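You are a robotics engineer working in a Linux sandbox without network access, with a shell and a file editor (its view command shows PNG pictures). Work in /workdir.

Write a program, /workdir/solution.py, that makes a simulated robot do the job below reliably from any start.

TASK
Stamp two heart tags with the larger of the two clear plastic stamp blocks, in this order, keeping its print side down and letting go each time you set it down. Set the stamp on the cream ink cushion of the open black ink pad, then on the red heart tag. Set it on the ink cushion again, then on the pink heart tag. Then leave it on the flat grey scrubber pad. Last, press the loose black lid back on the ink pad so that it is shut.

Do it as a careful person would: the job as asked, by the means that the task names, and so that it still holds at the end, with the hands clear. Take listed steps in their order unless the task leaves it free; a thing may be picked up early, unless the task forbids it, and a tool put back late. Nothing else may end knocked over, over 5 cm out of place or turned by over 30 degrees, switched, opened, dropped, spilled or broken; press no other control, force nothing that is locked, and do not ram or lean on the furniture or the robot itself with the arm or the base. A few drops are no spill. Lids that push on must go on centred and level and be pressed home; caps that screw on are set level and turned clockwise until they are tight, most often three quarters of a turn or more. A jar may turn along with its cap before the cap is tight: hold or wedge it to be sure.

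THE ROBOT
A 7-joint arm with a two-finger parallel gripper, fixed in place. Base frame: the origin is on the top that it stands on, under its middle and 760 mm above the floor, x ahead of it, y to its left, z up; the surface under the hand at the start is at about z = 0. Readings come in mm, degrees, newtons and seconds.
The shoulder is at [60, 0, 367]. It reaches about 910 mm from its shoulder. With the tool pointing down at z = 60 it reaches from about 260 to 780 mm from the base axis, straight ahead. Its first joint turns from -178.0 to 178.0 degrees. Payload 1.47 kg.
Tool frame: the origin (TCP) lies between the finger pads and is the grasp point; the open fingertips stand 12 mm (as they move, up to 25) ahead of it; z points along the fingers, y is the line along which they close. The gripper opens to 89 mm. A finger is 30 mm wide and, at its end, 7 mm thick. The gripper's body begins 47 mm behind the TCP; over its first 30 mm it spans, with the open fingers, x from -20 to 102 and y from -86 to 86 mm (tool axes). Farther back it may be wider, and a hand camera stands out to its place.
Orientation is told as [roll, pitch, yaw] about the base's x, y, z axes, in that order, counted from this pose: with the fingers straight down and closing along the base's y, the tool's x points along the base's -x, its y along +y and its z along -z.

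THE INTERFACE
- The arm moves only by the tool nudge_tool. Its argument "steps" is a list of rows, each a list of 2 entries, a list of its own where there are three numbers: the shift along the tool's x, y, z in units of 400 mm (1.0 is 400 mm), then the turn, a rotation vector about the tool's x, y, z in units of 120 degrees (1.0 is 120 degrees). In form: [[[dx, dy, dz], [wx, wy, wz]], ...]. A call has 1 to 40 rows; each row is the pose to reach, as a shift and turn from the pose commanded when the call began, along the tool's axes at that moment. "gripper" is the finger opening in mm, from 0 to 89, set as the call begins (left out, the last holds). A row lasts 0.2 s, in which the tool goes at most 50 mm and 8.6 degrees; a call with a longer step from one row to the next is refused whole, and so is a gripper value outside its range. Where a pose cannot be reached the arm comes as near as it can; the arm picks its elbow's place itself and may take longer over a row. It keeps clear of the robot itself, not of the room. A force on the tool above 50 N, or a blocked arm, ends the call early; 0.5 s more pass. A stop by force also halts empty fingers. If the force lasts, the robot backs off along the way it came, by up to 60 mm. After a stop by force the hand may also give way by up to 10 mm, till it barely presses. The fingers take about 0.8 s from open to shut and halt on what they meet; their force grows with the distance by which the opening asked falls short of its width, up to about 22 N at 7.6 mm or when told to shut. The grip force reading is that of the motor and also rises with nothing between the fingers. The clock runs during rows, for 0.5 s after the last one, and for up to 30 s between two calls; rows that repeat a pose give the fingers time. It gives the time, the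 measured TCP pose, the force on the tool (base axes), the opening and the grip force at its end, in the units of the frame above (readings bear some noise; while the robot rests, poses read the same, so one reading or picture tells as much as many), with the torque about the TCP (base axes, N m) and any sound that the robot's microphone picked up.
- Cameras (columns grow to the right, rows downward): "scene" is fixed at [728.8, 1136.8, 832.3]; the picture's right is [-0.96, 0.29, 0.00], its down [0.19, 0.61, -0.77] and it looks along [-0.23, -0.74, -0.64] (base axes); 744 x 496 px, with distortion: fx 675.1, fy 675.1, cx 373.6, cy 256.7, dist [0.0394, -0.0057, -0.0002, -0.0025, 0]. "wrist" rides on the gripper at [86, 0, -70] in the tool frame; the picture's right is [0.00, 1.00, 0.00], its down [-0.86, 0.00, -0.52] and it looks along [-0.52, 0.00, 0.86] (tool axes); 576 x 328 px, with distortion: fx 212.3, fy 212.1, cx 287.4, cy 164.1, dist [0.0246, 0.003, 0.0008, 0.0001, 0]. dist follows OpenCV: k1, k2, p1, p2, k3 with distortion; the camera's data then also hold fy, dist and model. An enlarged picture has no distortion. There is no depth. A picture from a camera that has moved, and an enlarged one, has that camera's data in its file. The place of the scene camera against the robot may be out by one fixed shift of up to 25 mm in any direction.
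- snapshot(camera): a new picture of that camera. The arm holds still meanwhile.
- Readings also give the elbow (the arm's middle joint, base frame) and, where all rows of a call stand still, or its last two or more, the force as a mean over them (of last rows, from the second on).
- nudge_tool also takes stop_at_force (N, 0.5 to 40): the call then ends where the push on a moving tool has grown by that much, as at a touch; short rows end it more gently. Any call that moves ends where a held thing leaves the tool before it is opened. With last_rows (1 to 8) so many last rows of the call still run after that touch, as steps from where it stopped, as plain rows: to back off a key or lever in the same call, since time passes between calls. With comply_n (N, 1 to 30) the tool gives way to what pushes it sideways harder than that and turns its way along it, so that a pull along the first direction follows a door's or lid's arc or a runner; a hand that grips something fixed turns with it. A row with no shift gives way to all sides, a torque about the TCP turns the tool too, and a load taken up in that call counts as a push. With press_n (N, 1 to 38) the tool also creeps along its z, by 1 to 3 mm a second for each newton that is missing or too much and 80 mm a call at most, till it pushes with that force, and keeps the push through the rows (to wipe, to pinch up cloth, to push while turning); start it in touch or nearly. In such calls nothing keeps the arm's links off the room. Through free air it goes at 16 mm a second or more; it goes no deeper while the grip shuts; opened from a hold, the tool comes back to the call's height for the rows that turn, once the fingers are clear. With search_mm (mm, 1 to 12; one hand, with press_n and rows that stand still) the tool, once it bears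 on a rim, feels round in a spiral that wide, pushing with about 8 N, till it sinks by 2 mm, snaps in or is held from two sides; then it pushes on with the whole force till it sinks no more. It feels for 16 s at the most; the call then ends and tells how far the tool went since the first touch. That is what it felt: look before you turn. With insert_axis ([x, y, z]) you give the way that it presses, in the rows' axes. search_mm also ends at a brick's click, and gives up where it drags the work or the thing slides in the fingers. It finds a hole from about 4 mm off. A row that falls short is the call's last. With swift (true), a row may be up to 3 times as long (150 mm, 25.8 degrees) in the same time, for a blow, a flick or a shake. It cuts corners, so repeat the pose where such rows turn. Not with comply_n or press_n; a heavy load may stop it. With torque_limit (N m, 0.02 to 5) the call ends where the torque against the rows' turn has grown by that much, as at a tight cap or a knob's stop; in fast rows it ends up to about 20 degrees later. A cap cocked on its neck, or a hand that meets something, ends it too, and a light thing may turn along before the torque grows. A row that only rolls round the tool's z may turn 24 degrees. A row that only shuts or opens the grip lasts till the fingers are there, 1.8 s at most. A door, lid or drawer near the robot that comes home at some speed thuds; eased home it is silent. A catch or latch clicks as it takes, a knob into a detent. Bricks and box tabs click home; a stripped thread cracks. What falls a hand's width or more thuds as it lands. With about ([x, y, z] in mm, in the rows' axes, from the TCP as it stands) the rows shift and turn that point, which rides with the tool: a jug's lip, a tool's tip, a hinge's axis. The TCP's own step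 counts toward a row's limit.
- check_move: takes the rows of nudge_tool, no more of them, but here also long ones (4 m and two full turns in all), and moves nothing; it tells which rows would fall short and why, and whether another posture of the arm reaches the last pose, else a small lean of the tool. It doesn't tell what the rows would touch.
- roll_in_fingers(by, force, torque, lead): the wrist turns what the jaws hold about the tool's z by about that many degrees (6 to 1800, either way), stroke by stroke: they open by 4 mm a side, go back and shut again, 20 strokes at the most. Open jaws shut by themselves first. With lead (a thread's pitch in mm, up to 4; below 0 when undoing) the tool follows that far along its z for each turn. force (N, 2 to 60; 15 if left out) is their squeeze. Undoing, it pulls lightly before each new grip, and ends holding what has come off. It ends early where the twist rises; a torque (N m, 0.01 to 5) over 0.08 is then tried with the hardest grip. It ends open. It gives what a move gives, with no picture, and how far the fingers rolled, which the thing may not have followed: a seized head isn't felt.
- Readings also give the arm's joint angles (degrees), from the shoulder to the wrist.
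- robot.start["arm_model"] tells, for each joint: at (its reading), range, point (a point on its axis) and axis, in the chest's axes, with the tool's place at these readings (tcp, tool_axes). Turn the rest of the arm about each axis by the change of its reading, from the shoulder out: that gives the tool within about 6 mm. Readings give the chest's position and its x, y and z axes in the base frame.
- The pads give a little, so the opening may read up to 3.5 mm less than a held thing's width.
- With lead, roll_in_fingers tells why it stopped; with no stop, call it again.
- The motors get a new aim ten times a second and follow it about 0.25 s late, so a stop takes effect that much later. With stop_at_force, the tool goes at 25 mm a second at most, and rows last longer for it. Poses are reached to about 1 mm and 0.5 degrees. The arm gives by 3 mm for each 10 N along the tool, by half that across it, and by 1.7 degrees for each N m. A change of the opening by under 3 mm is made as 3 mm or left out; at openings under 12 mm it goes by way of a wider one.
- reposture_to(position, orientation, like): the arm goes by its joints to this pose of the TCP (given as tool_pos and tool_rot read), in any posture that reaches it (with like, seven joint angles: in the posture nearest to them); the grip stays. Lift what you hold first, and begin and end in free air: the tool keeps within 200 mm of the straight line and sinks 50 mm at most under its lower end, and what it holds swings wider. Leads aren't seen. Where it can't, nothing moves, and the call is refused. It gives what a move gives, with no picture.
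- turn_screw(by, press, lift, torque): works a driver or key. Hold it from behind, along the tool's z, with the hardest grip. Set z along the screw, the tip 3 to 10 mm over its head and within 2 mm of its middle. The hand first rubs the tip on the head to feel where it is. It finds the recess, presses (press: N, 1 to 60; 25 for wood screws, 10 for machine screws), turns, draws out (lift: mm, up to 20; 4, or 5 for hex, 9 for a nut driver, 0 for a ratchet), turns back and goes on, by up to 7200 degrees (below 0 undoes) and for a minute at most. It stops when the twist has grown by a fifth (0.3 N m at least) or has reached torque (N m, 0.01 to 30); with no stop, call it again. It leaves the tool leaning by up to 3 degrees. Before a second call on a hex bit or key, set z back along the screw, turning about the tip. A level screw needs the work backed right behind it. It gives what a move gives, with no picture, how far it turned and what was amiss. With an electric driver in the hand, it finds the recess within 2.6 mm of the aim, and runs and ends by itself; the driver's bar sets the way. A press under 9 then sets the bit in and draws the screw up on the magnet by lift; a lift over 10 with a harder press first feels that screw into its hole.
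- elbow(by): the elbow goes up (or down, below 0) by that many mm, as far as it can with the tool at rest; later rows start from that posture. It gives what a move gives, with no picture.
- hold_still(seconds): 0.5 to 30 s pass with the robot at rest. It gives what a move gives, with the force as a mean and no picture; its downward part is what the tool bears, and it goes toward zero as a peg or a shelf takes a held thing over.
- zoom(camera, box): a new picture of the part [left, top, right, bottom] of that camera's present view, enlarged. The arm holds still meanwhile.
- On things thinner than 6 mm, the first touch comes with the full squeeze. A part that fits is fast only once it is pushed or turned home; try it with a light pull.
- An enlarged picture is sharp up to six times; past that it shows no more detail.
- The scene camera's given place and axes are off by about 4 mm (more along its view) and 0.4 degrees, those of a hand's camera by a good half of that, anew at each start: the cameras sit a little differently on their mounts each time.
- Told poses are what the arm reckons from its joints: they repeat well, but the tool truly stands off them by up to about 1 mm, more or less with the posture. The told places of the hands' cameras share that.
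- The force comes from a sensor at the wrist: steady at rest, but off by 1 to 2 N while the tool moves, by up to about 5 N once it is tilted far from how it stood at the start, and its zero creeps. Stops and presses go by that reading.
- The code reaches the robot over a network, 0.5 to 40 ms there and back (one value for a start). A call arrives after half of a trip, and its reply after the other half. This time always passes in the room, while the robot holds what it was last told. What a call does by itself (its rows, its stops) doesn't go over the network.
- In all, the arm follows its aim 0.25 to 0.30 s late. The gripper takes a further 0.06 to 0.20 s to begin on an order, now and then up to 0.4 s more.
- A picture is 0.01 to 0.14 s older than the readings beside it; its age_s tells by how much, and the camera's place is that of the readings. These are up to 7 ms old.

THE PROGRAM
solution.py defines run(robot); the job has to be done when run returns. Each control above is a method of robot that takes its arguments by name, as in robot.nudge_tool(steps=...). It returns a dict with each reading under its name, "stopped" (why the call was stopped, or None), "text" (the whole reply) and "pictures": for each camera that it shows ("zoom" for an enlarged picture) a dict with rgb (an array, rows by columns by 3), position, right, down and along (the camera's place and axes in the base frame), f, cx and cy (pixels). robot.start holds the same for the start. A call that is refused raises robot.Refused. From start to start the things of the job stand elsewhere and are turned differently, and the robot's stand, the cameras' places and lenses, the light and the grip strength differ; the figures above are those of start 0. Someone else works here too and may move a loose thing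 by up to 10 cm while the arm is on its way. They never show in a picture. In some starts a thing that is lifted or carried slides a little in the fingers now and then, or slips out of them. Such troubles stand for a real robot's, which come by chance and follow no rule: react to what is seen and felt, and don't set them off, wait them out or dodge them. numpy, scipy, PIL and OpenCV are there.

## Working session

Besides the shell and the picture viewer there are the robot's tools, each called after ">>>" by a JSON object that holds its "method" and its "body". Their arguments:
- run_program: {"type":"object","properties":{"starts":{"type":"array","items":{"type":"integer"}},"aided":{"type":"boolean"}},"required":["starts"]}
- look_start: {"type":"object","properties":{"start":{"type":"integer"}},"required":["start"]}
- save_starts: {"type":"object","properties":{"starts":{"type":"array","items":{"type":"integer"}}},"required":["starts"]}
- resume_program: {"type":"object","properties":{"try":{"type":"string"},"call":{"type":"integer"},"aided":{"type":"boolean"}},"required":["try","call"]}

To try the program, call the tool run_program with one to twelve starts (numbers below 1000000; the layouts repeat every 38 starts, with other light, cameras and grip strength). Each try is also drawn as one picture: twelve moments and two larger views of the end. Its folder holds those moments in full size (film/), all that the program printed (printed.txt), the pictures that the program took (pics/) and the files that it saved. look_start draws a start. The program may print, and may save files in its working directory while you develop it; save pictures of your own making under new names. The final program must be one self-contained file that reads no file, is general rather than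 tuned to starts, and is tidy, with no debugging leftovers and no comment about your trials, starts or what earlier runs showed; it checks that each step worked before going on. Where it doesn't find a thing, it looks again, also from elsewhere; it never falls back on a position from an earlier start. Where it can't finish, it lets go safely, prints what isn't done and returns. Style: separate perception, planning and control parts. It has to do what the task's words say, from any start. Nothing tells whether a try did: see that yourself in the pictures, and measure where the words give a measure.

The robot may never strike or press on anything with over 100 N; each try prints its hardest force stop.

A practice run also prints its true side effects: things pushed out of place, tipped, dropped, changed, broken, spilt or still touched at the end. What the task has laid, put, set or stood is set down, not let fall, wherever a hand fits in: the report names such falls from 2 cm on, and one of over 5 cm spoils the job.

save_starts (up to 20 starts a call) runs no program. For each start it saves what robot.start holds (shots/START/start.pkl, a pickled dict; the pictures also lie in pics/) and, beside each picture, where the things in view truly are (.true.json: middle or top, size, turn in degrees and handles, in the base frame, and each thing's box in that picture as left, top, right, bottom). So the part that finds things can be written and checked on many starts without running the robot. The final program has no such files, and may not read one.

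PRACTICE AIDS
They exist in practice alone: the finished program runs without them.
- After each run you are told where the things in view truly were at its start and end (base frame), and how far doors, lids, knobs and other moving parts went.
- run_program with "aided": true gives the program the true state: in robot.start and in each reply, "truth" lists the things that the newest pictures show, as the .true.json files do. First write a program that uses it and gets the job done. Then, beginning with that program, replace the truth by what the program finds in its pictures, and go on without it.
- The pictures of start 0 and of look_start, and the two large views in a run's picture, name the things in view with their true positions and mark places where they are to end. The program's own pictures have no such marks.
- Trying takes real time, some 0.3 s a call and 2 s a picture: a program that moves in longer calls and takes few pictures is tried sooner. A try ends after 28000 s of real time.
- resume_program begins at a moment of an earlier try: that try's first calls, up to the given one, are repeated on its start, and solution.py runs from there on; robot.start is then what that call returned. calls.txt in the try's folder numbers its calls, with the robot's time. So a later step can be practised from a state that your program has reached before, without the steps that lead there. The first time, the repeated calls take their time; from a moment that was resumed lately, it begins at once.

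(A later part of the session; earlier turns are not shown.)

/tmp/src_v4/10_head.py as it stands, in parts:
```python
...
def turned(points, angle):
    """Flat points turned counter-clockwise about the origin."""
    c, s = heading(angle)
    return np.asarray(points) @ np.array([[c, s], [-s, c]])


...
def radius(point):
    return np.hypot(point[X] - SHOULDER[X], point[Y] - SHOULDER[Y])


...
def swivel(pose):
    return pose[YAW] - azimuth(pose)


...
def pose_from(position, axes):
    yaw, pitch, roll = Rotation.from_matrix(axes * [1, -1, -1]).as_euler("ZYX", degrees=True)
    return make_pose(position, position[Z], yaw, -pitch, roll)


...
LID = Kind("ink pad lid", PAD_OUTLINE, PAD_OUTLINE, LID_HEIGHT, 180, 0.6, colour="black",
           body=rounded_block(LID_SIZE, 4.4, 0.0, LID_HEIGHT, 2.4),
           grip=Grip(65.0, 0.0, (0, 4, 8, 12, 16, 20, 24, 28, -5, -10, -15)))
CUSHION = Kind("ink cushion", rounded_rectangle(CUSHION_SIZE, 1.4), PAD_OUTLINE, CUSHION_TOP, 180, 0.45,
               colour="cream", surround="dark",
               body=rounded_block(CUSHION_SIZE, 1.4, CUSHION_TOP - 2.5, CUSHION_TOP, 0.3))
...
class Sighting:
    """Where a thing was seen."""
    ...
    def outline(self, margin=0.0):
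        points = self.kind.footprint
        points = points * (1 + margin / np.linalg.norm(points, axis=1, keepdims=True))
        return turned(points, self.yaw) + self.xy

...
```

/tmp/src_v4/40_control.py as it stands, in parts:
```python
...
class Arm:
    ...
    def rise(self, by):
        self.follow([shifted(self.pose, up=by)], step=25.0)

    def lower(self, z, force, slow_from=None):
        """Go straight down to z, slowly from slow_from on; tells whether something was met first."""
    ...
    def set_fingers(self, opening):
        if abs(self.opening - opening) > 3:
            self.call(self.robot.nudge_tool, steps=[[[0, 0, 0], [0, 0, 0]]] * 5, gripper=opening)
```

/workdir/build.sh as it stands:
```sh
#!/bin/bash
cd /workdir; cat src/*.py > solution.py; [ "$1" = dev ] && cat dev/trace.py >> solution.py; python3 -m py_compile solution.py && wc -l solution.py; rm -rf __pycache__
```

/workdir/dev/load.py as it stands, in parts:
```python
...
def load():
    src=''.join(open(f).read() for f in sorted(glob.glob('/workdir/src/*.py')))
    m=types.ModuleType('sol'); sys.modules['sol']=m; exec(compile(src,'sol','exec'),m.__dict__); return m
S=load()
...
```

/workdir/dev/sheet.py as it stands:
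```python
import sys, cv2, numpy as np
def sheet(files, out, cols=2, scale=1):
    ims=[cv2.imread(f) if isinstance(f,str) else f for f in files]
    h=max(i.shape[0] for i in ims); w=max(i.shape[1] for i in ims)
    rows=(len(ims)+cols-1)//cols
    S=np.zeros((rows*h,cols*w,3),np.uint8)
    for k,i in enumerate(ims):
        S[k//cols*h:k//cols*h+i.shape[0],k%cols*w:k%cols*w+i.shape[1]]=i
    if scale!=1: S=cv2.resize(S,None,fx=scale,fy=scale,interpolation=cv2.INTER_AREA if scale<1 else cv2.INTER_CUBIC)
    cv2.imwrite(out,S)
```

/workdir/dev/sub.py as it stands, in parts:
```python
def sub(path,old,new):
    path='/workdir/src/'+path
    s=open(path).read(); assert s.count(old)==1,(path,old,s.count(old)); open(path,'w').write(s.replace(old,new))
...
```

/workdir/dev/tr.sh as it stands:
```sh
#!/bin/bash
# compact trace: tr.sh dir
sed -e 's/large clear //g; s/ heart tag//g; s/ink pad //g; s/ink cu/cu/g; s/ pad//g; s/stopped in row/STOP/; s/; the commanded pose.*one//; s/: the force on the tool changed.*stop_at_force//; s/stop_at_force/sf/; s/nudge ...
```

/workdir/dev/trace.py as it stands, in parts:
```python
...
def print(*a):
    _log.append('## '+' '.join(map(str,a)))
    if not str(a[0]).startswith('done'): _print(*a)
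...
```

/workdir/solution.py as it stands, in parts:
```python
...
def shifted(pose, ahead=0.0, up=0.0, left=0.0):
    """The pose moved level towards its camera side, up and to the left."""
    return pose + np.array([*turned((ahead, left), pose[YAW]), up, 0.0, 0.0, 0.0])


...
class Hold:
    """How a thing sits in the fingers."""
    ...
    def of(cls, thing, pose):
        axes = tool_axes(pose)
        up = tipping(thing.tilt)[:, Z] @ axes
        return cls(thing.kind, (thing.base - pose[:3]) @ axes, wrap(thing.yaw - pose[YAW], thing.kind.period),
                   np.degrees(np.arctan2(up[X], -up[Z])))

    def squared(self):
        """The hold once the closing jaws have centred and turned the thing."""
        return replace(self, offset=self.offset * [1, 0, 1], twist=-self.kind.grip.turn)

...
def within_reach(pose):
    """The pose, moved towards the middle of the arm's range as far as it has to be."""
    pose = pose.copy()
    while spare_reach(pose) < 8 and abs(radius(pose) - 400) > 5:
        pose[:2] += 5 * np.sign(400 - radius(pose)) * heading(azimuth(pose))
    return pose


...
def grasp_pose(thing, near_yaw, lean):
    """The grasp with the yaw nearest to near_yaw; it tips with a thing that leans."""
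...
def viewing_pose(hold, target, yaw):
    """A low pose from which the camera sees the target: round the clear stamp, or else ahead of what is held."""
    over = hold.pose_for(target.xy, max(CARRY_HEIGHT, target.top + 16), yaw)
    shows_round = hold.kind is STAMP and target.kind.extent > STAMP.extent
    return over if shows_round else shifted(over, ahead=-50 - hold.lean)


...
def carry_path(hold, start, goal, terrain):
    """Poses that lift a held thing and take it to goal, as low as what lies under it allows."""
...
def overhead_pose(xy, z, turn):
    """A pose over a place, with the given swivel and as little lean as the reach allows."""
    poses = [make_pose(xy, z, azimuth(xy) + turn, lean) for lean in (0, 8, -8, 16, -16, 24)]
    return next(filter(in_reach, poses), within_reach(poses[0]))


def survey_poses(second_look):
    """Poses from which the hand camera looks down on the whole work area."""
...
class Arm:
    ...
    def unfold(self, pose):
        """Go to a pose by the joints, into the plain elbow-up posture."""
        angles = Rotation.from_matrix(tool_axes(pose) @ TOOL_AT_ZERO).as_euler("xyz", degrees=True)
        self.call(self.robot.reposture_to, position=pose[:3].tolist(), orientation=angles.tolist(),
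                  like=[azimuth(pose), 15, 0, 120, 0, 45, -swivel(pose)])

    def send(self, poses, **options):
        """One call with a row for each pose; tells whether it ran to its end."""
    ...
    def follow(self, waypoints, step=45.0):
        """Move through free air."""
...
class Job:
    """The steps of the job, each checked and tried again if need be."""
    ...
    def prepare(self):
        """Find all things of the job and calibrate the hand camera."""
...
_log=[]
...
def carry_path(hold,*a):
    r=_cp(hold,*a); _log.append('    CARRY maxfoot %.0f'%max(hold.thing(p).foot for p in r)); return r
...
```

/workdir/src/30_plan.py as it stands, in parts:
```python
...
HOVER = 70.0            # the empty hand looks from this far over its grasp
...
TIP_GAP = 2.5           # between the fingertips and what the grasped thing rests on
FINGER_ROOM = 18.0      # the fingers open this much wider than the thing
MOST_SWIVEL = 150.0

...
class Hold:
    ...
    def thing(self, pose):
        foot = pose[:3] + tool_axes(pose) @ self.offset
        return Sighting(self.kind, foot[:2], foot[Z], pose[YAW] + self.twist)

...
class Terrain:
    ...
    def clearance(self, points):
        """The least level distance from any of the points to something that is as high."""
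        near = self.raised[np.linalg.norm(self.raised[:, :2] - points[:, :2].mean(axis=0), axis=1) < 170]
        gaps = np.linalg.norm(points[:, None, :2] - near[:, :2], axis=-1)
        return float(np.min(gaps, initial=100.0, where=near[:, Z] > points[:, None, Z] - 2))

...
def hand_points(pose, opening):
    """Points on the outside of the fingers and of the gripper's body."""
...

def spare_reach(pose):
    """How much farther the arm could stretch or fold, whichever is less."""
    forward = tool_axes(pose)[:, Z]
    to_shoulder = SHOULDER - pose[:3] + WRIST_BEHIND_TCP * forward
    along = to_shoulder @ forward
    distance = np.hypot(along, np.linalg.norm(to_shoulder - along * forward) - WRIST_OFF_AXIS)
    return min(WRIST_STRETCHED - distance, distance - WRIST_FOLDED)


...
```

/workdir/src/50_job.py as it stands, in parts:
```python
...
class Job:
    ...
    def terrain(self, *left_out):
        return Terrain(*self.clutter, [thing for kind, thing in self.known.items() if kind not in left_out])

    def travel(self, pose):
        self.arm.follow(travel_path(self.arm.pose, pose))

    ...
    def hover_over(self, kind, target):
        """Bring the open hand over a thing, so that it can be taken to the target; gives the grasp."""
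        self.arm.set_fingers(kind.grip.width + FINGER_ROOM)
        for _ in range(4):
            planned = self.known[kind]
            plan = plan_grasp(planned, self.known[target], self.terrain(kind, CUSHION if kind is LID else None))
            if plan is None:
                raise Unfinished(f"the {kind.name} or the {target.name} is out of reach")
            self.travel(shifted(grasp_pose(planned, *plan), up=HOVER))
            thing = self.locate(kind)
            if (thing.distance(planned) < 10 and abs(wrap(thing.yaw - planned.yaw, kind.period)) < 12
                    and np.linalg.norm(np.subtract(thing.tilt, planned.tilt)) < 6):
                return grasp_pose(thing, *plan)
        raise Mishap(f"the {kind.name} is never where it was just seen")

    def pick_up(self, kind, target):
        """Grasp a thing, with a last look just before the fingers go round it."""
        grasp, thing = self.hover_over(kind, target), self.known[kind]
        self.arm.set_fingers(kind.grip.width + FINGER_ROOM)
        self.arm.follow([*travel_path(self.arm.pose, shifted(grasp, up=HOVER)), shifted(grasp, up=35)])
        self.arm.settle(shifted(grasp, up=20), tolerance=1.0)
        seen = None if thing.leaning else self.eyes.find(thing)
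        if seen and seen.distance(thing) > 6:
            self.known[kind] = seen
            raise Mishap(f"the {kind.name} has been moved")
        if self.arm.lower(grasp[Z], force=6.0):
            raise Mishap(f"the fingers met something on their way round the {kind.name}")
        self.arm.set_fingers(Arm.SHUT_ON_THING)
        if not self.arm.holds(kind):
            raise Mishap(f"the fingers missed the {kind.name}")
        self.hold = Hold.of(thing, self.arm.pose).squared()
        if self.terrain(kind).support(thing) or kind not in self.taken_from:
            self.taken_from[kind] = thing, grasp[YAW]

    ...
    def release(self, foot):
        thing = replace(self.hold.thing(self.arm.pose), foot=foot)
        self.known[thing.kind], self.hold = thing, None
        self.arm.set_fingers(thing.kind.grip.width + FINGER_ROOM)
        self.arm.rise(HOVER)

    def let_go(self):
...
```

```bash
cd /workdir; cat > dev/gaps.py <<'EOF'
import sys; sys.path.insert(0,'/workdir/dev')
from load import *
def dense(o):
    return np.linspace(o,np.roll(o,1,0),20,axis=1).reshape(-1,2)
rows=[]
for s in range(38):
    T={}
    for f in glob.glob(f'/workdir/shots/{s}/pics/*.true.json'):
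        j=json.load(open(f)); j=j if isinstance(j,list) else next(v for v in j.values() if isinstance(v,list))
        for t in j: T[t['name']]=t
    g=lambda n,k: S.Sighting(k,np.array(T[n].get('centre',T[n].get('middle'))[:2],float),0,T[n].get('yaw',0))
    try: lid,pad,scr,st=g('ink pad lid',S.LID),g('watermark ink pad',S.CUSHION),g('stamp scrubber',S.SCRUBBER),g('large clear stamp',S.STAMP)
    except KeyError as e: print(s,'missing',e); continue
    gap=lambda a,b: np.linalg.norm(dense(a.outline())[:,None]-dense(b.outline()),axis=-1).min()
    def side(a,b):
        p=S.turned(dense(b.outline())-a.xy,-a.yaw); p=p[np.abs(p[:,0])<17]
        return np.abs(p[:,1]).min()-32.5 if len(p) else 999
    rows.append((s,gap(lid,scr),gap(lid,pad),gap(pad,scr),side(lid,scr),side(lid,pad),side(pad,scr)))
R=np.array(rows)
for k,n in enumerate(['lid-scr','lid-pad','pad-scr','lid side scr','lid side pad','pad side scr'],1):
    print(n,[(int(r[0]),int(r[k])) for r in R[np.argsort(R[:,k])][:7]])
EOF
python3 dev/gaps.py; for d in runs/0{09,10,15,19,22}_*; do grep -h "gripper': 50" $d/trace.txt | awk -v d=$(basename $d) '{match($0,/F\[[^]]*\]/); f=substr($0,RSTART+2,RLENGTH-3); split(f,a,", "); if (a[3]>3.5||a[1]>3||a[1]<-3||a[2]>3||a[2]<-3) print d,$1,f}'; done
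```

```text
2 missing 'ink pad lid'
3 missing 'ink pad lid'
4 missing 'ink pad lid'
7 missing 'ink pad lid'
8 missing 'ink pad lid'
12 missing 'ink pad lid'
14 missing 'ink pad lid'
15 missing 'ink pad lid'
16 missing 'ink pad lid'
19 missing 'ink pad lid'
25 missing 'ink pad lid'
lid-scr [(31, 15), (6, 16), (26, 19), (20, 29), (29, 43), (28, 57), (10, 69)]
lid-pad [(21, 104), (36, 155), (11, 168), (24, 176), (28, 194), (31, 219), (35, 251)]
pad-scr [(36, 19), (0, 39), (33, 39), (23, 49), (22, 53), (28, 54), (1, 58)]
lid side scr [(6, 16), (31, 54), (26, 92), (29, 109), (9, 999), (10, 999), (1, 999)]
lid side pad [(0, 999), (1, 999), (5, 999), (6, 999), (9, 999), (10, 999), (11, 999)]
pad side scr [(36, 51), (33, 58), (0, 65), (28, 73), (9, 73), (13, 84), (37, 86)]
019_start203 113 -0.7, 0.5, 4.0
022_start500 138 1.0, -1.5, 12.8
```

```bash
cd /workdir; python3 - <<'EOF'
import sys; sys.path.insert(0,'dev')
from sub import *
f='30_plan.py'
sub(f,'''FINGER_ROOM = 18.0      # the fingers open this much wider than the thing
''','''FINGER_ROOM = 18.0      # the fingers open this much wider than the thing, where there is room
''')
sub(f,'''def spare_reach(pose):''','''def finger_opening(thing, pose, terrain):
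    """How wide to open round a thing: less than usual where something lies close beside it."""
    openings = thing.kind.grip.width + np.array([FINGER_ROOM, 12.0, 7.0])
    roomy = (opening for opening in openings
             if thing.leaning or terrain.clearance(hand_points(pose, opening)) > 8)
    return float(next(roomy, openings[-1]))


def spare_reach(pose):''')
f='50_job.py'
sub(f,'''    def travel(self, pose):
''','''    def terrain_round(self, kind):
        """What the fingers must keep clear of as they go round a thing; the lid is as wide as its pad."""
        return self.terrain(LID, CUSHION) if kind is LID else self.terrain(kind)

    def travel(self, pose):
''')
sub(f,'self.terrain(kind, CUSHION if kind is LID else None))','self.terrain_round(kind))')
sub(f,'''        if self.arm.lower(grasp[Z], force=6.0):
''','''        self.arm.set_fingers(finger_opening(thing, grasp, self.terrain_round(kind)))
        if self.arm.lower(grasp[Z], force=6.0):
''')
sub(f,'''        self.arm.set_fingers(thing.kind.grip.width + FINGER_ROOM)
        self.arm.rise(HOVER)
''','''        self.arm.set_fingers(finger_opening(thing, self.arm.pose, self.terrain_round(thing.kind)))
        self.arm.rise(HOVER)
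''')
EOF
./build.sh dev; python3 -c "print([ (s, s%38) for s in (614,639,634,628,644,637)])"
```

```text
1355 solution.py
[(614, 6), (639, 31), (634, 26), (628, 20), (644, 36), (637, 29)]
```

>>> {"method": "run_program", "body": {"starts": [614,639,634,644]}}

```text
start 614: the program ran to its end; ended at 201 s after 160 calls; force stops 0; side effects: none; picture: runs/023_start614/film.png
truly, at the start (base frame, mm): large clear stamp middle [525.0, 180.0, 10.0], turned 36.0 degrees; watermark ink pad middle [559.0, 445.0, 7.0], turned 94.0 degrees; heart tag middle [678.0, 38.0, 3.0], turned -114.0 degrees; heart tag middle [538.0, 254.0, 3.0], turned -135.0 degrees; stamp scrubber middle [238.0, 299.0, 7.0], turned 71.0 degrees; heat tool switch middle [496.0, 32.0, 32.0], turned to -0.0 degrees (shut 0.0, open -22.0); heat tool middle [504.0, -8.0, 32.0], turned -35.0 degrees; ink pad lid middle [290.0, 177.0, 6.0], turned -135.0 degrees; cross-lock tweezers middle [471.0, -104.0, 10.0], turned -51.0 degrees; tweezer arm middle [454.0, -96.0, 8.0], turned to -0.0 degrees (shut 0.0, open 4.0); wire stand middle [557.0, -46.0, 13.0], turned to -0.0 degrees (shut 0.0, open 62.0); craft mat middle [636.0, 71.0, 2.0], turned -135.0 degrees; right powder box latch middle [676.0, 150.0, 51.0], turned to -0.0 degrees (shut 0.0, open 100.0); heat tool cord middle [364.0, -227.0, 8.0]; powder box lid middle [706.0, 238.0, 55.0], turned -108.0 degrees; embossing powder box middle [706.0, 238.0, 29.0], turned -108.0 degrees
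truly, at the end (base frame, mm): large clear stamp middle [239.0, 301.0, 21.0], turned 72.0 degrees; watermark ink pad middle [560.0, 447.0, 7.0], turned 94.0 degrees; heart tag middle [678.0, 38.0, 3.0], turned -114.0 degrees; heart tag middle [538.0, 254.0, 3.0], turned -135.0 degrees; stamp scrubber middle [238.0, 299.0, 7.0], turned 71.0 degrees; ink pad lid middle [560.0, 447.0, 12.0], turned -86.0 degrees; left powder box latch middle [735.0, 326.0, 51.0], turned to -0.0 degrees (shut 0.0, open 100.0); anti-static powder brush middle [750.0, 562.0, 15.0], turned -135.0 degrees; brush cap middle [773.0, 513.0, 11.0], turned -136.0 degrees; powder box lid middle [706.0, 238.0, 55.0], turned -108.0 degrees; embossing powder box middle [706.0, 238.0, 29.0], turned -108.0 degrees; teaspoon middle [806.0, 382.0, 7.0], turned -43.0 degrees; right powder box latch middle [676.0, 150.0, 51.0], turned to -0.0 degrees (shut 0.0, open 100.0); powder tray middle [873.0, 428.0, 10.0], turned -49.0 degrees; craft mat middle [636.0, 71.0, 2.0], turned -135.0 degrees; heat tool switch middle [496.0, 32.0, 32.0], turned to -0.0 degrees (shut 0.0, open -22.0)
truly, parts that move: heat tool switch turns from 0 (shut) to -22 (open) degrees: -0 at the start, -0 to -0 on the way, -0 at the end; tweezer arm turns from 0 (shut) to 4 (open) degrees: -0 at the start, -0 to -0 on the way, -0 at the end; wire stand turns from 0 (shut) to 62 (open) degrees: -0 at the start, -0 to -0 on the way, -0 at the end; right powder box latch turns from 0 (shut) to 100 (open) degrees: -0 at the start, -0 to -0 on the way, -0 at the end; left powder box latch turns from 0 (shut) to 100 (open) degrees: -0 at the start, -0 to -0 on the way, -0 at the end
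  attempt 1: the move was stopped: stopped in row 4: the held thing left the tool; the commanded pose is now the measured one

start 639: the program ran to its end; ended at 184 s after 135 calls; force stops 0; side effects: none; picture: runs/023_start639/film.png
truly, at the start (base frame, mm): large clear stamp middle [533.0, 161.0, 10.0], turned 176.0 degrees; watermark ink pad middle [371.0, 492.0, 7.0], turned -115.0 degrees; heart tag middle [678.0, 38.0, 3.0], turned -114.0 degrees; heart tag middle [538.0, 254.0, 3.0], turned -135.0 degrees; stamp scrubber middle [252.0, 308.0, 7.0], turned 137.0 degrees; ink pad lid middle [290.0, 177.0, 6.0], turned -135.0 degrees; powder box lid middle [706.0, 238.0, 55.0], turned -108.0 degrees; right powder box latch middle [676.0, 150.0, 51.0], turned to -0.0 degrees (shut 0.0, open 100.0); heat tool switch middle [496.0, 32.0, 32.0], turned to -0.0 degrees (shut 0.0, open -22.0); embossing powder box middle [706.0, 238.0, 29.0], turned -108.0 degrees; left powder box latch middle [735.0, 326.0, 51.0], turned to -0.0 degrees (shut 0.0, open 100.0); heat tool middle [504.0, -8.0, 32.0], turned -35.0 degrees; craft mat middle [636.0, 71.0, 2.0], turned -135.0 degrees; wire stand middle [557.0, -46.0, 13.0], turned to -0.0 degrees (shut 0.0, open 62.0)
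truly, at the end (base frame, mm): large clear stamp middle [250.0, 310.0, 21.0], turned -69.0 degrees; watermark ink pad middle [372.0, 493.0, 7.0], turned -115.0 degrees; heart tag middle [678.0, 38.0, 3.0], turned -114.0 degrees; heart tag middle [538.0, 254.0, 3.0], turned -135.0 degrees; stamp scrubber middle [252.0, 308.0, 7.0], turned 137.0 degrees; ink pad lid middle [372.0, 493.0, 12.0], turned -115.0 degrees; anti-static powder brush middle [750.0, 562.0, 15.0], turned -135.0 degrees; left powder box latch middle [735.0, 326.0, 51.0], turned to -0.0 degrees (shut 0.0, open 100.0); powder box lid middle [706.0, 238.0, 55.0], turned -108.0 degrees; embossing powder box middle [706.0, 238.0, 29.0], turned -108.0 degrees
truly, parts that move: right powder box latch turns from 0 (shut) to 100 (open) degrees: -0 at the start, -0 to -0 on the way, -0 at the end; heat tool switch turns from 0 (shut) to -22 (open) degrees: -0 at the start, -0 to -0 on the way, -0 at the end; left powder box latch turns from 0 (shut) to 100 (open) degrees: -0 at the start, -0 to -0 on the way, -0 at the end; wire stand turns from 0 (shut) to 62 (open) degrees: -0 at the start, -0 to -0 on the way, -0 at the end; tweezer arm turns from 0 (shut) to 4 (open) degrees: -0 at the start, -0 to -0 on the way, -0 at the end

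start 634: the program ran to its end; ended at 348 s after 233 calls; force stops 0; side effects: none; picture: runs/023_start634/film.png
truly, at the start (base frame, mm): large clear stamp middle [490.0, 196.0, 10.0], turned -129.0 degrees; watermark ink pad middle [595.0, 470.0, 7.0], turned -151.0 degrees; heart tag middle [678.0, 38.0, 3.0], turned -114.0 degrees; heart tag middle [538.0, 253.0, 3.0], turned -135.0 degrees; stamp scrubber middle [275.0, 319.0, 7.0], turned 54.0 degrees; heat tool middle [504.0, -8.0, 32.0], turned -35.0 degrees; wire stand middle [557.0, -46.0, 13.0], turned to -0.0 degrees (shut 0.0, open 62.0); heat tool switch middle [496.0, 32.0, 32.0], turned to -0.0 degrees (shut 0.0, open -22.0); cross-lock tweezers middle [471.0, -104.0, 10.0], turned -51.0 degrees; tweezer arm middle [454.0, -96.0, 8.0], turned to -0.0 degrees (shut 0.0, open 4.0); gift tag middle [608.0, -205.0, 3.0], turned -143.0 degrees; gift tag middle [559.0, -233.0, 3.0], turned -129.0 degrees; craft mat middle [636.0, 71.0, 2.0], turned -135.0 degrees; heart tag middle [729.0, -93.0, 3.0], turned -126.0 degrees; heat tool cord middle [364.0, -227.0, 8.0]; right powder box latch middle [676.0, 150.0, 51.0], turned to -0.0 degrees (shut 0.0, open 100.0)
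truly, at the end (base frame, mm): large clear stamp middle [277.0, 322.0, 21.0], turned -99.0 degrees; watermark ink pad middle [595.0, 470.0, 7.0], turned -151.0 degrees; heart tag middle [678.0, 38.0, 3.0], turned -114.0 degrees; heart tag middle [538.0, 253.0, 3.0], turned -135.0 degrees; stamp scrubber middle [275.0, 319.0, 7.0], turned 54.0 degrees; ink pad lid middle [288.0, 182.0, 6.0], turned -135.0 degrees; heat tool switch middle [496.0, 32.0, 32.0], turned to -0.0 degrees (shut 0.0, open -22.0); heat tool middle [504.0, -8.0, 32.0], turned -35.0 degrees; cross-lock tweezers middle [471.0, -104.0, 10.0], turned -51.0 degrees; tweezer arm middle [454.0, -96.0, 8.0], turned to -0.0 degrees (shut 0.0, open 4.0); craft mat middle [636.0, 71.0, 2.0], turned -135.0 degrees; right powder box latch middle [676.0, 150.0, 51.0], turned to -0.0 degrees (shut 0.0, open 100.0); powder box lid middle [706.0, 238.0, 55.0], turned -108.0 degrees; heat tool cord middle [364.0, -227.0, 8.0]; embossing powder box middle [706.0, 238.0, 29.0], turned -108.0 degrees
truly, parts that move: wire stand turns from 0 (shut) to 62 (open) degrees: -0 at the start, -0 to -0 on the way, -0 at the end; heat tool switch turns from 0 (shut) to -22 (open) degrees: -0 at the start, -0 to -0 on the way, -0 at the end; tweezer arm turns from 0 (shut) to 4 (open) degrees: -0 at the start, -0 to -0 on the way, -0 at the end; right powder box latch turns from 0 (shut) to 100 (open) degrees: -0 at the start, -0 to -0 on the way, -0 at the end; left powder box latch turns from 0 (shut) to 100 (open) degrees: -0 at the start, -0 to -0 on the way, -0 at the end
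  attempt 1: the arm fell short of a pose
  attempt 2: the arm fell short of a pose
  attempt 3: the arm fell short of a pose
  attempt 4: the arm fell short of a pose
  attempt 5: the arm fell short of a pose
  attempt 6: the arm fell short of a pose
  attempt 7: the arm fell short of a pose
  attempt 8: the arm fell short of a pose
stopped (no attempt worked); not done: shut the ink pad

start 644: the program ran to its end; ended at 209 s after 160 calls; force stops 0; side effects: none; picture: runs/023_start644/film.png
truly, at the start (base frame, mm): large clear stamp middle [524.0, 162.0, 10.0], turned 98.0 degrees; watermark ink pad middle [473.0, 352.0, 7.0], turned 39.0 degrees; heart tag middle [678.0, 38.0, 3.0], turned -114.0 degrees; heart tag middle [538.0, 254.0, 3.0], turned -135.0 degrees; stamp scrubber middle [337.0, 409.0, 7.0], turned 3.0 degrees; ink pad lid middle [290.0, 177.0, 6.0], turned -135.0 degrees; heat tool switch middle [496.0, 32.0, 32.0], turned to -0.0 degrees (shut 0.0, open -22.0); heat tool middle [504.0, -8.0, 32.0], turned -35.0 degrees; cross-lock tweezers middle [471.0, -104.0, 10.0], turned -51.0 degrees; tweezer arm middle [454.0, -96.0, 8.0], turned to -0.0 degrees (shut 0.0, open 4.0); wire stand middle [557.0, -46.0, 13.0], turned to -0.0 degrees (shut 0.0, open 62.0); right powder box latch middle [676.0, 150.0, 51.0], turned to -0.0 degrees (shut 0.0, open 100.0); craft mat middle [636.0, 71.0, 2.0], turned -135.0 degrees; powder box lid middle [706.0, 238.0, 55.0], turned -108.0 degrees; embossing powder box middle [706.0, 238.0, 29.0], turned -108.0 degrees; heat tool cord middle [364.0, -227.0, 8.0]
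truly, at the end (base frame, mm): large clear stamp middle [337.0, 411.0, 21.0], turned 119.0 degrees; watermark ink pad middle [473.0, 353.0, 7.0], turned 39.0 degrees; heart tag middle [678.0, 38.0, 3.0], turned -114.0 degrees; heart tag middle [538.0, 254.0, 3.0], turned -135.0 degrees; stamp scrubber middle [337.0, 409.0, 7.0], turned 3.0 degrees; ink pad lid middle [473.0, 353.0, 12.0], turned -141.0 degrees; powder box lid middle [706.0, 238.0, 55.0], turned -108.0 degrees; embossing powder box middle [706.0, 238.0, 29.0], turned -108.0 degrees; right powder box latch middle [676.0, 150.0, 51.0], turned to -0.0 degrees (shut 0.0, open 100.0); heat tool switch middle [496.0, 32.0, 32.0], turned to -0.0 degrees (shut 0.0, open -22.0); craft mat middle [636.0, 71.0, 2.0], turned -135.0 degrees; heat tool middle [504.0, -8.0, 32.0], turned -35.0 degrees; wire stand middle [557.0, -46.0, 13.0], turned to -0.0 degrees (shut 0.0, open 62.0)
truly, parts that move: heat tool switch turns from 0 (shut) to -22 (open) degrees: -0 at the start, -0 to -0 on the way, -0 at the end; tweezer arm turns from 0 (shut) to 4 (open) degrees: -0 at the start, -0 to -0 on the way, -0 at the end; wire stand turns from 0 (shut) to 62 (open) degrees: -0 at the start, -0 to -0 on the way, -0 at the end; right powder box latch turns from 0 (shut) to 100 (open) degrees: -0 at the start, -0 to -0 on the way, -0 at the end; left powder box latch turns from 0 (shut) to 100 (open) degrees: -0 at the start, -0 to -0 on the way, -0 at the end
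  attempt 1: the move was stopped: stopped in row 8: the held thing left the tool; the commanded pose is now the measured one
  attempt 2: the move was stopped: stopped in row 9: the held thing left the tool; the commanded pose is now the measured one
```

```bash
cd /workdir; dev/tr.sh 023_start634 200 | sed -n '/done: set the stamp on the scrubber/,/attempt 2/p' | cut -c1-200; grep -h "plan_grasp ink pad lid" runs/*_start26/trace.txt | head -2; grep -m1 SHORT runs/023_start634/trace.txt | cut -c1-600
```

```text
## done: set the stamp on the scrubber
122 t147.7 rows5 {'gripper': 83.0} -> [276.4 321.9 106.8] [0.2 0.2 -121.1] F[0.0 -0.1 -0.1] g82.8/0 J[40 12 14 146 -8 21 3] 
 plan_grasp lid[291.0 177.5 f0.0 y44.7 s0.85] cushion[594.9 471.0 f0.2 y28.9 s0.88] -> (44.68,20)
123 t150.8 rows8 -> [291.3 177.6 96.5] [0.1 19.9 -135.3] F[0.3 -0.3 -0.2] g82.8/0 J[160 -13 -120 176 22 -25 -29] 
 measure lid [291.0 177.5] 30.00 0.00 -> lid[288.9 177.7 f-0.3 y44.8 s0.86]
125 t152.3 rows4 -> [288.7 177.8 60.9] [-0.2 20.0 -135.3] F[0.3 -0.3 -0.1] g82.8/0 J[170 -33 -131 172 30 -40 -41] 
126 t153.4 rows3 -> [289.3 178.1 45.4] [-0.2 20.0 -135.3] F[0.2 -0.2 0.0] g82.8/0 J[170 -41 -133 170 30 -46 -46] 
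 measure lid [288.9 177.7] 30.00 -0.26 -> lid[288.8 177.6 f0.1 y44.8 s0.88]
128 t155.3 rows3 {'sf': 6.0} -> [289.3 177.9 26.2] [-0.2 20.0 -135.3] F[0.3 -0.2 -0.2] g82.8/0 J[170 -49 -135 167 30 -51 -50] 
129 t157.3 rows5 {'gripper': 50.0} -> [289.2 177.8 26.2] [-0.2 20.0 -135.3] F[0.3 -0.1 0.2] g64.8/28 J[170 -49 -135 167 30 -51 -50] 
 CARRY maxfoot 30
130 t161.1 rows23 -> [483.3 346.6 56.1] [0.3 20.0 -147.2] F[0.2 -0.1 -0.5] g64.8/28 J[175 -98 -93 98 63 -79 -115] SHORT time_s: 161.1
tool_pos: [483.3 346.6 56.1]
tool_rot: [0.3 20.0 -147.2]
wrist_force: [0.2 -0.1 -0.5]
torque: [0.02 0.03 0.01]
grip_width: 64.8
grasp_force: 28.4
joint angles: [175.4 -98.1 -93.4 98.9 63.4 -79.1 -115.9]
elbow: [353.0 29.0 322.9]
out of reach approached as far as the ar
## attempt 1: the arm fell short of a pose
 CARRY maxfoot 30
131 t164.9 rows16 -> [289.0 177.5 56.9] [-0.2 20.0 -135.1] F[0.2 -0.2 -0.4] g64.8/28 J[144 -83 -110 163 51 -76 -91] 
132 t168.4 rows19 {'sf': 3.0} -> [289.1 177.6 26.0] [-0.1 20.0 -135.1] F[0.6 -0.1 1.2] g64.8/28 J[146 -85 -117 161 44 -76 -91] STOP 12: the force on the tool changed by as much as was asked; the comma
133 t170.3 rows5 {'gripper': 83.0} -> [289.0 177.6 26.0] [-0.1 20.0 -135.1] F[0.2 -0.2 -0.1] g83.1/0 J[146 -85 -117 161 44 -76 -91] 
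134 t171.9 rows5 -> [288.9 177.0 96.4] [-0.1 20.1 -135.1] F[0.2 -0.2 -0.3] g83.1/0 J[142 -79 -99 165 63 -75 -92] 
 plan_grasp lid[288.9 177.4 f-0.3 y44.9 s0.00] cushion[594.9 471.0 f0.2 y28.9 s0.88] -> (44.90,4)
135 t173.4 rows5 -> [288.9 178.0 92.4] [0.1 4.1 -135.0] F[0.0 -0.1 -0.2] g83.1/0 J[150 -75 -97 150 86 -73 -103] 
 measure lid [288.9 177.4] 30.00 -0.26 -> lid[288.6 178.0 f-0.4 y45.0 s0.84]
137 t174.9 rows4 -> [289.0 177.3 58.2] [0.1 4.1 -135.0] F[0.1 0.0 0.0] g83.1/0 J[153 -76 -104 149 80 -70 -101] 
138 t176.1 rows3 -> [287.9 178.6 42.9] [-0.3 3.8 -135.0] F[0.0 -0.1 -0.1] g83.1/0 J[154 -77 -107 149 77 -69 -101] 
 measure lid [288.6 178.0] 30.00 -0.39 -> lid[288.5 178.1 f0.7 y45.0 s0.82]
140 t178.0 rows4 {'sf': 6.0} -> [288.2 178.2 22.7] [-0.3 3.8 -135.0] F[0.0 0.0 -0.1] g83.1/0 J[155 -78 -111 148 74 -68 -99] 
141 t180.0 rows5 {'gripper': 50.0} -> [288.2 178.2 22.8] [-0.4 3.9 -135.1] F[0.0 -0.2 0.5] g65.1/27 J[155 -78 -111 148 74 -68 -99] 
 CARRY maxfoot 30
142 t183.1 rows24 -> [443.7 303.8 52.4] [0.3 4.1 -145.2] F[-0.1 0.2 -0.6] g65.1/27 J[175 -98 -92 94 77 -86 -124] SHORT time_s: 183.1
tool_pos: [443.7 303.8 52.4]
tool_rot: [0.3 4.1 -145.2]
wrist_force: [-0.1 0.2 -0.6]
torque: [-0.02 -0.01 0.0]
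grip_width: 65.1
grasp_force: 27.4
joint angles: [175.2 -98.5 -92.1 94.8 77.7 -86.5 -124.4]
elbow: [353.1 27.9 322.0]
out of reach approached as far as the ar
## attempt 2: the arm fell short of a pose
    plan_grasp ink pad lid[289.9 175.8 f0.0 y44.7 s0.82] ink cushion[594.0 469.2 f0.1 y28.9 s0.82]  -> (44.69,4)
130 nudge t161.1 rows23 {} -> [483.3, 346.6, 56.1] [0.3, 20.0, -147.2] F[0.2, -0.1, -0.5] g64.8/28 J[175, -98, -93, 98, 63, -79, -115]   SHORT time_s: 161.1
```

```bash
cd /workdir; cat > dev/fold.py <<'EOF'
import sys; sys.path.insert(0,'/workdir/dev')
from load import *
rows=[]
for f in sorted(glob.glob('/workdir/runs/*/trace.txt')):
    run=f.split('/')[-2]
    if int(run[:3])<int(sys.argv[1]): continue
    for l in open(f):
        x=re.search(r'^(\d+) .*-> (\[.*?\]) (\[.*?\]) F.* J(\[.*?\])',l)
        if x:
            R=Rotation.from_euler('xyz',eval(x[3]),degrees=True).as_matrix()@S.TOOL_AT_ZERO
            p=S.pose_from(np.array(eval(x[2])),R); rows.append((run,int(x[1]),p,eval(x[4]),S.spare_reach(p)))
J=np.array([r[3] for r in rows]); print(len(J),'min',J.min(0),'max',J.max(0))
ok=[r for r in rows if r[0]!='023_start634']
J=np.array([r[3] for r in ok]); print('others min',J.min(0),'max',J.max(0))
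for key,name in ((lambda r:-r[3][3],'J4'),(lambda r:-abs(r[3][2]),'J3')):
    seen=set(); print(name)
    for r in sorted(ok,key=key):
        if r[0] not in seen:
            seen.add(r[0]); print(' ',r[0],r[1],np.round(r[2]),'r%.0f sw%.0f'%(S.radius(r[2]),S.swivel(r[2])),r[3],'spare %.0f'%r[4])
            if len(seen)>=7: break
for r in rows:
    if r[0]=='023_start634' and r[1] in(122,123): print(r[1],np.round(r[2]),r[3],r[4])
EOF
python3 dev/fold.py 9; python3 - <<'EOF'
import pickle
s=pickle.load(open('/workdir/shots/0/start.pkl','rb')); print(s['arm_model']); print(list(s))
EOF
```

```text
7228 min [ -65 -115 -135   36 -137  -86 -150] max [175  90 129 181 150 116 144]
others min [ -65 -115  -93   36 -137  -50 -150] max [150  90 129 181 150 116 144]
J4
  009_start1 41 [199.  99. 135.  29.  -1.  -1.] r171 sw-7 [80, -115, -93, 181, -92, 116, 52] spare -37
  009_start13 24 [236. 126. 135.  35.   0.   0.] r217 sw-0 [23, -26, 19, 179, 18, 27, -11] spare 4
  009_start16 24 [234. 128. 135.  37.   0.  -0.] r216 sw0 [23, -27, 20, 179, 19, 27, -12] spare 3
  009_start7 27 [233. 125. 135.  36.   0.   0.] r213 sw0 [24, -27, 19, 179, 19, 28, -12] spare 1
  009_start9 29 [236. 129. 135.  36.  -0.   0.] r219 sw0 [23, -26, 19, 178, 19, 27, -12] spare 7
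  010_start25 27 [239. 132. 135.  37.   0.   0.] r223 sw0 [24, -25, 18, 178, 17, 26, -11] spare 10
  010_start39 42 [226.  84. 134.  94. -16.  -0.] r186 sw67 [23, -27, 19, 178, -6, 37, -47] spare 11
J3
  011_start7 104 [175. 311.  98.  29.   4.   0.] r331 sw-41 [-51, -11, 129, 158, 25, 13, 24] spare 107
  009_start1 41 [199.  99. 135.  29.  -1.  -1.] r171 sw-7 [80, -115, -93, 181, -92, 116, 52] spare -37
  022_start502 104 [290. 176.  96.  45.  16.   0.] r290 sw8 [132, 22, -76, 163, 106, 18, -89] spare 22
  023_start639 115 [288. 176.  96.  45.  20.  -0.] r287 sw7 [-65, 32, 75, 164, -120, 20, 76] spare 10
  009_start17 122 [290. 177.  95.  45.  12.  -0.] r290 sw7 [-60, 27, 74, 163, -94, 19, 58] spare 35
  015_start31 122 [289. 176.  97.  45.  20.   0.] r289 sw7 [-65, 32, 74, 164, -119, 20, 75] spare 11
  022_start511 126 [290. 178.  94.  45.  12.  -0.] r290 sw7 [-58, 26, 73, 163, -95, 19, 60] spare 34
122 [276. 322. 107.  59.   0.  -0.] [40, 12, 14, 146, -8, 21, 3] 174.2669852481239
123 [291. 178.  96.  45.  20.  -0.] [160, -13, -120, 176, 22, -25, -29] 13.907308429111907
{'at': [59.89, -13.79, 6.58, 152.65, 2.33, 41.08, -115.6], 'range': [[-175.0, 175.0], [-116.0, 118.0], [-175.0, 175.0], [-3.0, 181.0], [-175.0, 175.0], [-95.0, 178.0], [-175.0, 175.0]], 'point': [[60.0, 0.0, 0.0], [60.0, 0.0, 0.0], [25.0, -60.4, 284.6], [45.2, -13.6, 297.0], [164.4, 243.6, 89.7], [164.4, 243.6, 89.7], [197.1, 312.1, -7.3]], 'axis': [[0.0, 0.0, 1.0], [-0.865, 0.5017, 0.0], [-0.1196, -0.2062, 0.9712], [-0.9152, 0.4022, -0.0273], [0.2831, 0.593, -0.7538], [-0.9027, 0.4302, -0.0006], [0.0005, -0.0003, -1.0]], 'slides': [False, False, False, False, False, False, False], 'tcp': [197.2, 312.1, -157.1], 'tool_axes': [[-1.0, -0.002, -0.0005], [-0.002, 1.0, -0.0003], [0.0005, -0.0003, -1.0]]}
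['stopped', 'text', 'time_s', 'tool_pos', 'tool_rot', 'wrist_force', 'torque', 'grip_width', 'grasp_force', 'joint angles', 'elbow', 'chest position', 'chest axes', 'pictures', 'arm_model']
```

```bash
cd /workdir; cat > dev/exp_posture.py <<'EOF'

def _exp(robot):
    job=Job(robot); job.prepare(); arm=job.arm
    J=lambda: [int(j) for j in arm.reading['joint angles']]
    lid=job.known[LID]; home=survey_poses(False)[0]
    for lean in (4,8,12,16,20):
      for src in ((276,322,0),(470,500,-30),(430,300,30)):
        for mode in ('rows','joints'):
          for pad in (((600,470),29),((640,400),94)) if src[0]==276 else (((600,470),29),):
            out=[]
            try:
                arm.unfold(home); job.travel(overhead_pose(np.array(src[:2],float),107,src[2]))
                grasp=grasp_pose(lid,45,lean); hover=shifted(grasp,up=HOVER)
                if mode=='rows': job.travel(hover)
                else:
                    arm.rise(40); arm.unfold(within_reach(shifted(hover,up=40))); arm.follow([hover])
                out.append(J())
                arm.follow([shifted(grasp,up=20)]); arm.follow([shifted(grasp,up=12)]); out.append(J())
                hold=Hold.of(lid,grasp).squared(); t=Sighting(CUSHION,np.array(pad[0],float),0.,pad[1])
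                goal=within_reach(viewing_pose(hold,t,pad[1]))
                arm.follow(carry_path(hold,arm.pose,goal,job.terrain(LID)),step=28.)
                out.append(J())
            except Mishap as m: out.append(str(m)[:20]+str(J()))
            _log.append('## EXP %d %s %s %s %s'%(lean,src[:2],mode,pad[1],' '.join(str(o).replace(', ',' ') for o in out)))
            p=arm.pose; arm.send(arm.rows(p,[shifted(p,up=200-p[Z])],40.))
EOF
./build.sh dev; cat dev/exp_posture.py >> solution.py
```

```text
1355 solution.py
```

>>> {"method": "run_program", "body": {"starts": [634], "aided": true}}

```text
start 634: the program ran to its end; ended at 818 s after 362 calls; force stops 0; side effects: none; picture: runs/024_start634/film.png
truly, at the start (base frame, mm): large clear stamp middle [490.0, 196.0, 10.0], turned -129.0 degrees; watermark ink pad middle [595.0, 470.0, 7.0], turned -151.0 degrees; heart tag middle [678.0, 38.0, 3.0], turned -114.0 degrees; heart tag middle [538.0, 253.0, 3.0], turned -135.0 degrees; stamp scrubber middle [275.0, 319.0, 7.0], turned 54.0 degrees; heat tool middle [504.0, -8.0, 32.0], turned -35.0 degrees; wire stand middle [557.0, -46.0, 13.0], turned to -0.0 degrees (shut 0.0, open 62.0); heat tool switch middle [496.0, 32.0, 32.0], turned to -0.0 degrees (shut 0.0, open -22.0); cross-lock tweezers middle [471.0, -104.0, 10.0], turned -51.0 degrees; tweezer arm middle [454.0, -96.0, 8.0], turned to -0.0 degrees (shut 0.0, open 4.0); gift tag middle [608.0, -205.0, 3.0], turned -143.0 degrees; gift tag middle [559.0, -233.0, 3.0], turned -129.0 degrees; craft mat middle [636.0, 71.0, 2.0], turned -135.0 degrees; heart tag middle [729.0, -93.0, 3.0], turned -126.0 degrees; heat tool cord middle [364.0, -227.0, 8.0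]; right powder box latch middle [676.0, 150.0, 51.0], turned to -0.0 degrees (shut 0.0, open 100.0)
truly, at the end (base frame, mm): large clear stamp middle [490.0, 196.0, 10.0], turned -129.0 degrees; watermark ink pad middle [595.0, 470.0, 7.0], turned -151.0 degrees; heart tag middle [678.0, 38.0, 3.0], turned -114.0 degrees; heart tag middle [538.0, 253.0, 3.0], turned -135.0 degrees; stamp scrubber middle [275.0, 319.0, 7.0], turned 54.0 degrees; powder box lid middle [706.0, 238.0, 55.0], turned -108.0 degrees; left powder box latch middle [735.0, 326.0, 51.0], turned to -0.0 degrees (shut 0.0, open 100.0); embossing powder box middle [706.0, 238.0, 29.0], turned -108.0 degrees; right powder box latch middle [676.0, 150.0, 51.0], turned to -0.0 degrees (shut 0.0, open 100.0); ink pad lid middle [290.0, 177.0, 6.0], turned -135.0 degrees; heat tool switch middle [496.0, 32.0, 32.0], turned to -0.0 degrees (shut 0.0, open -22.0); craft mat middle [636.0, 71.0, 2.0], turned -135.0 degrees; brush cap middle [773.0, 512.0, 11.0], turned -136.0 degrees; heat tool middle [504.0, -8.0, 32.0], turned -35.0 degrees; teaspoon middle [806.0, 382.0, 7.0], turned -43.0 degrees; anti-static powder brush middle [750.0, 562.0, 15.0], turned -135.0 degrees
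truly, parts that move: wire stand turns from 0 (shut) to 62 (open) degrees: -0 at the start, -0 to -0 on the way, -0 at the end; heat tool switch turns from 0 (shut) to -22 (open) degrees: -0 at the start, -0 to -0 on the way, -0 at the end; tweezer arm turns from 0 (shut) to 4 (open) degrees: -0 at the start, -0 to -0 on the way, -0 at the end; right powder box latch turns from 0 (shut) to 100 (open) degrees: -0 at the start, -0 to -0 on the way, -0 at the end; left powder box latch turns from 0 (shut) to 100 (open) degrees: -0 at the start, -0 to -0 on the way, -0 at the end
```

```bash
cd /workdir; grep -h "## EXP" runs/024_*/trace.txt | cut -c8-
```

```text
4 (276, 322) rows 29 [18 1 18 168 -2 6 -5] [37 20 -6 163 -22 -8 9] [39 56 4 78 -7 41 17]
4 (276, 322) rows 94 [19 1 17 168 -1 6 -6] [38 20 -6 164 -20 -8 8] [14 60 23 69 -20 53 -54]
4 (276, 322) joints 29 [-9 2 43 167 -10 6 0] [39 22 -16 158 -62 -8 42] [27 59 20 77 -26 44 27]
4 (276, 322) joints 94 [-10 3 43 167 -14 6 2] [37 22 -14 157 -66 -7 45] [6 63 37 68 -35 56 -48]
4 (470, 500) rows 29 [13 2 22 168 -5 5 -3] [39 20 -9 163 -31 -8 16] [34 57 10 77 -14 42 21]
4 (470, 500) joints 29 [-11 3 45 167 -12 6 1] [43 23 -19 158 -66 -9 47] [26 60 22 76 -28 45 28]
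4 (430, 300) rows 29 [25 2 12 168 3 6 -10] [38 20 -3 164 -11 -8 1] [40 57 2 78 -4 41 15]
4 (430, 300) joints 29 [-10 3 43 167 -15 6 3] [38 22 -15 157 -66 -8 46] [26 59 22 77 -28 44 29]
8 (276, 322) rows 29 [25 2 16 170 17 0 -20] [25 22 14 166 16 -17 -21] [54 55 -14 84 16 34 4]
8 (276, 322) rows 94 [25 2 15 170 14 0 -18] [28 22 12 166 15 -16 -19] [20 56 11 72 -3 48 -65]
8 (276, 322) joints 29 [3 2 32 170 -1 0 -7] [40 21 -8 166 -16 -16 4] [39 54 3 84 -8 33 18]
8 (276, 322) joints 94 [0 2 34 170 -4 0 -5] [43 22 -12 166 -21 -17 9] [7 60 31 72 -25 51 -53]
8 (470, 500) rows 29 [19 2 20 170 13 0 -18] [27 21 11 166 12 -16 -18] [51 54 -10 85 11 33 6]
8 (470, 500) joints 29 [2 2 34 170 2 0 -10] [37 21 -3 167 -10 -16 0] [40 54 2 85 -7 33 18]
8 (430, 300) rows 29 [27 2 12 170 13 0 -17] [23 22 17 166 20 -17 -25] [55 55 -16 84 19 35 2]
8 (430, 300) joints 29 [2 2 33 170 -2 0 -6] [38 21 -4 166 -10 -16 0] [42 54 0 84 -4 33 16]
12 (276, 322) rows 29 [56 5 -1 162 90 -2 -81] [69 23 -18 150 132 7 -123] [68 57 -31 89 41 32 -10]
12 (276, 322) rows 94 [46 5 7 163 84 -2 -75] [68 23 -18 150 133 7 -125] [38 56 -17 74 33 50 -85]
12 (276, 322) joints 29 [4 7 49 163 80 -7 -73] [60 23 -11 148 136 4 -130] [70 58 -33 88 44 33 -11]
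12 (276, 322) joints 94 [0 9 54 164 79 -9 -73] [-8 39 52 163 52 -35 -61] [33 54 -9 75 25 47 -81]
12 (470, 500) rows 29 [36 5 17 163 81 -2 -73] [63 23 -14 149 135 5 -127] [70 59 -32 88 44 33 -11]
12 (470, 500) joints 29 [3 8 50 164 75 -8 -67] [-7 38 52 163 53 -34 -61] [66 57 -28 88 38 31 -8]
12 (430, 300) rows 29 [54 5 0 162 89 -1 -80] [69 23 -18 150 133 7 -125] [68 58 -31 88 41 32 -10]
12 (430, 300) joints 29 [6 6 47 165 73 -7 -66] [-7 38 51 163 51 -34 -59] [66 57 -27 88 37 31 -7]
16 (276, 322) rows 29 [58 5 -31 174 -27 -16 10] [55 30 -25 169 -26 -35 14] [38 49 4 96 -20 19 29]
16 (276, 322) rows 94 [80 7 -28 158 120 1 -111] [85 25 -32 153 137 14 -125] [47 58 -32 76 53 55 -97]
16 (276, 322) joints 29 [21 4 10 175 -11 -15 -2] [28 27 6 170 0 -33 -10] [52 50 -10 96 10 18 8]
16 (276, 322) joints 94 [23 4 6 175 -13 -15 0] [30 26 3 170 -2 -33 -8] [0 60 36 78 -22 44 -59]
16 (470, 500) rows 29 [82 8 -30 158 120 2 -111] [86 25 -34 153 137 15 -124] [74 59 -35 92 53 28 -17]
16 (470, 500) joints 29 [24 5 7 175 -10 -16 -2] [30 27 4 170 -1 -33 -9] [52 50 -9 96 8 18 10]
16 (430, 300) rows 29 [76 7 -23 158 119 0 -111] [82 25 -30 153 139 14 -128] [72 57 -33 93 50 27 -15]
16 (430, 300) joints 29 [25 4 6 175 -11 -16 -1] [30 27 4 170 -2 -33 -8] [52 50 -9 96 8 18 10]
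20 (276, 322) rows 29 [156 -16 -114 176 29 -26 -35] [168 -46 -131 168 34 -50 -52] the arm fell short o[175 -97 -94 98 65 -77 -116]
20 (276, 322) rows 94 [159 -13 -119 176 22 -25 -29] [169 -45 -132 168 33 -49 -50] the arm fell short o[168 -91 -96 91 86 -63 -176]
20 (276, 322) joints 29 [160 -14 -119 176 23 -26 -29] [169 -45 -132 168 32 -48 -50] the arm fell short o[175 -97 -93 98 64 -78 -116]
20 (276, 322) joints 94 [160 -14 -119 176 25 -26 -30] [170 -44 -133 168 32 -48 -49] the arm fell short o[168 -90 -97 92 87 -62 -175]
20 (470, 500) rows 29 [46 6 -2 154 154 1 -156] [60 20 -16 152 158 13 -156] [34 76 34 46 129 -48 -139]
20 (470, 500) joints 29 [161 -14 -120 176 22 -26 -29] [170 -44 -133 169 31 -48 -49] the arm fell short o[175 -101 -90 98 61 -81 -118]
20 (430, 300) rows 29 [49 6 -5 154 154 1 -154] [64 21 -19 152 156 14 -152] [34 76 36 46 126 -49 -139]
20 (430, 300) joints 29 [159 -14 -119 176 23 -25 -30] [169 -45 -132 168 32 -48 -50] the arm fell short o[175 -97 -93 98 64 -77 -116]
```

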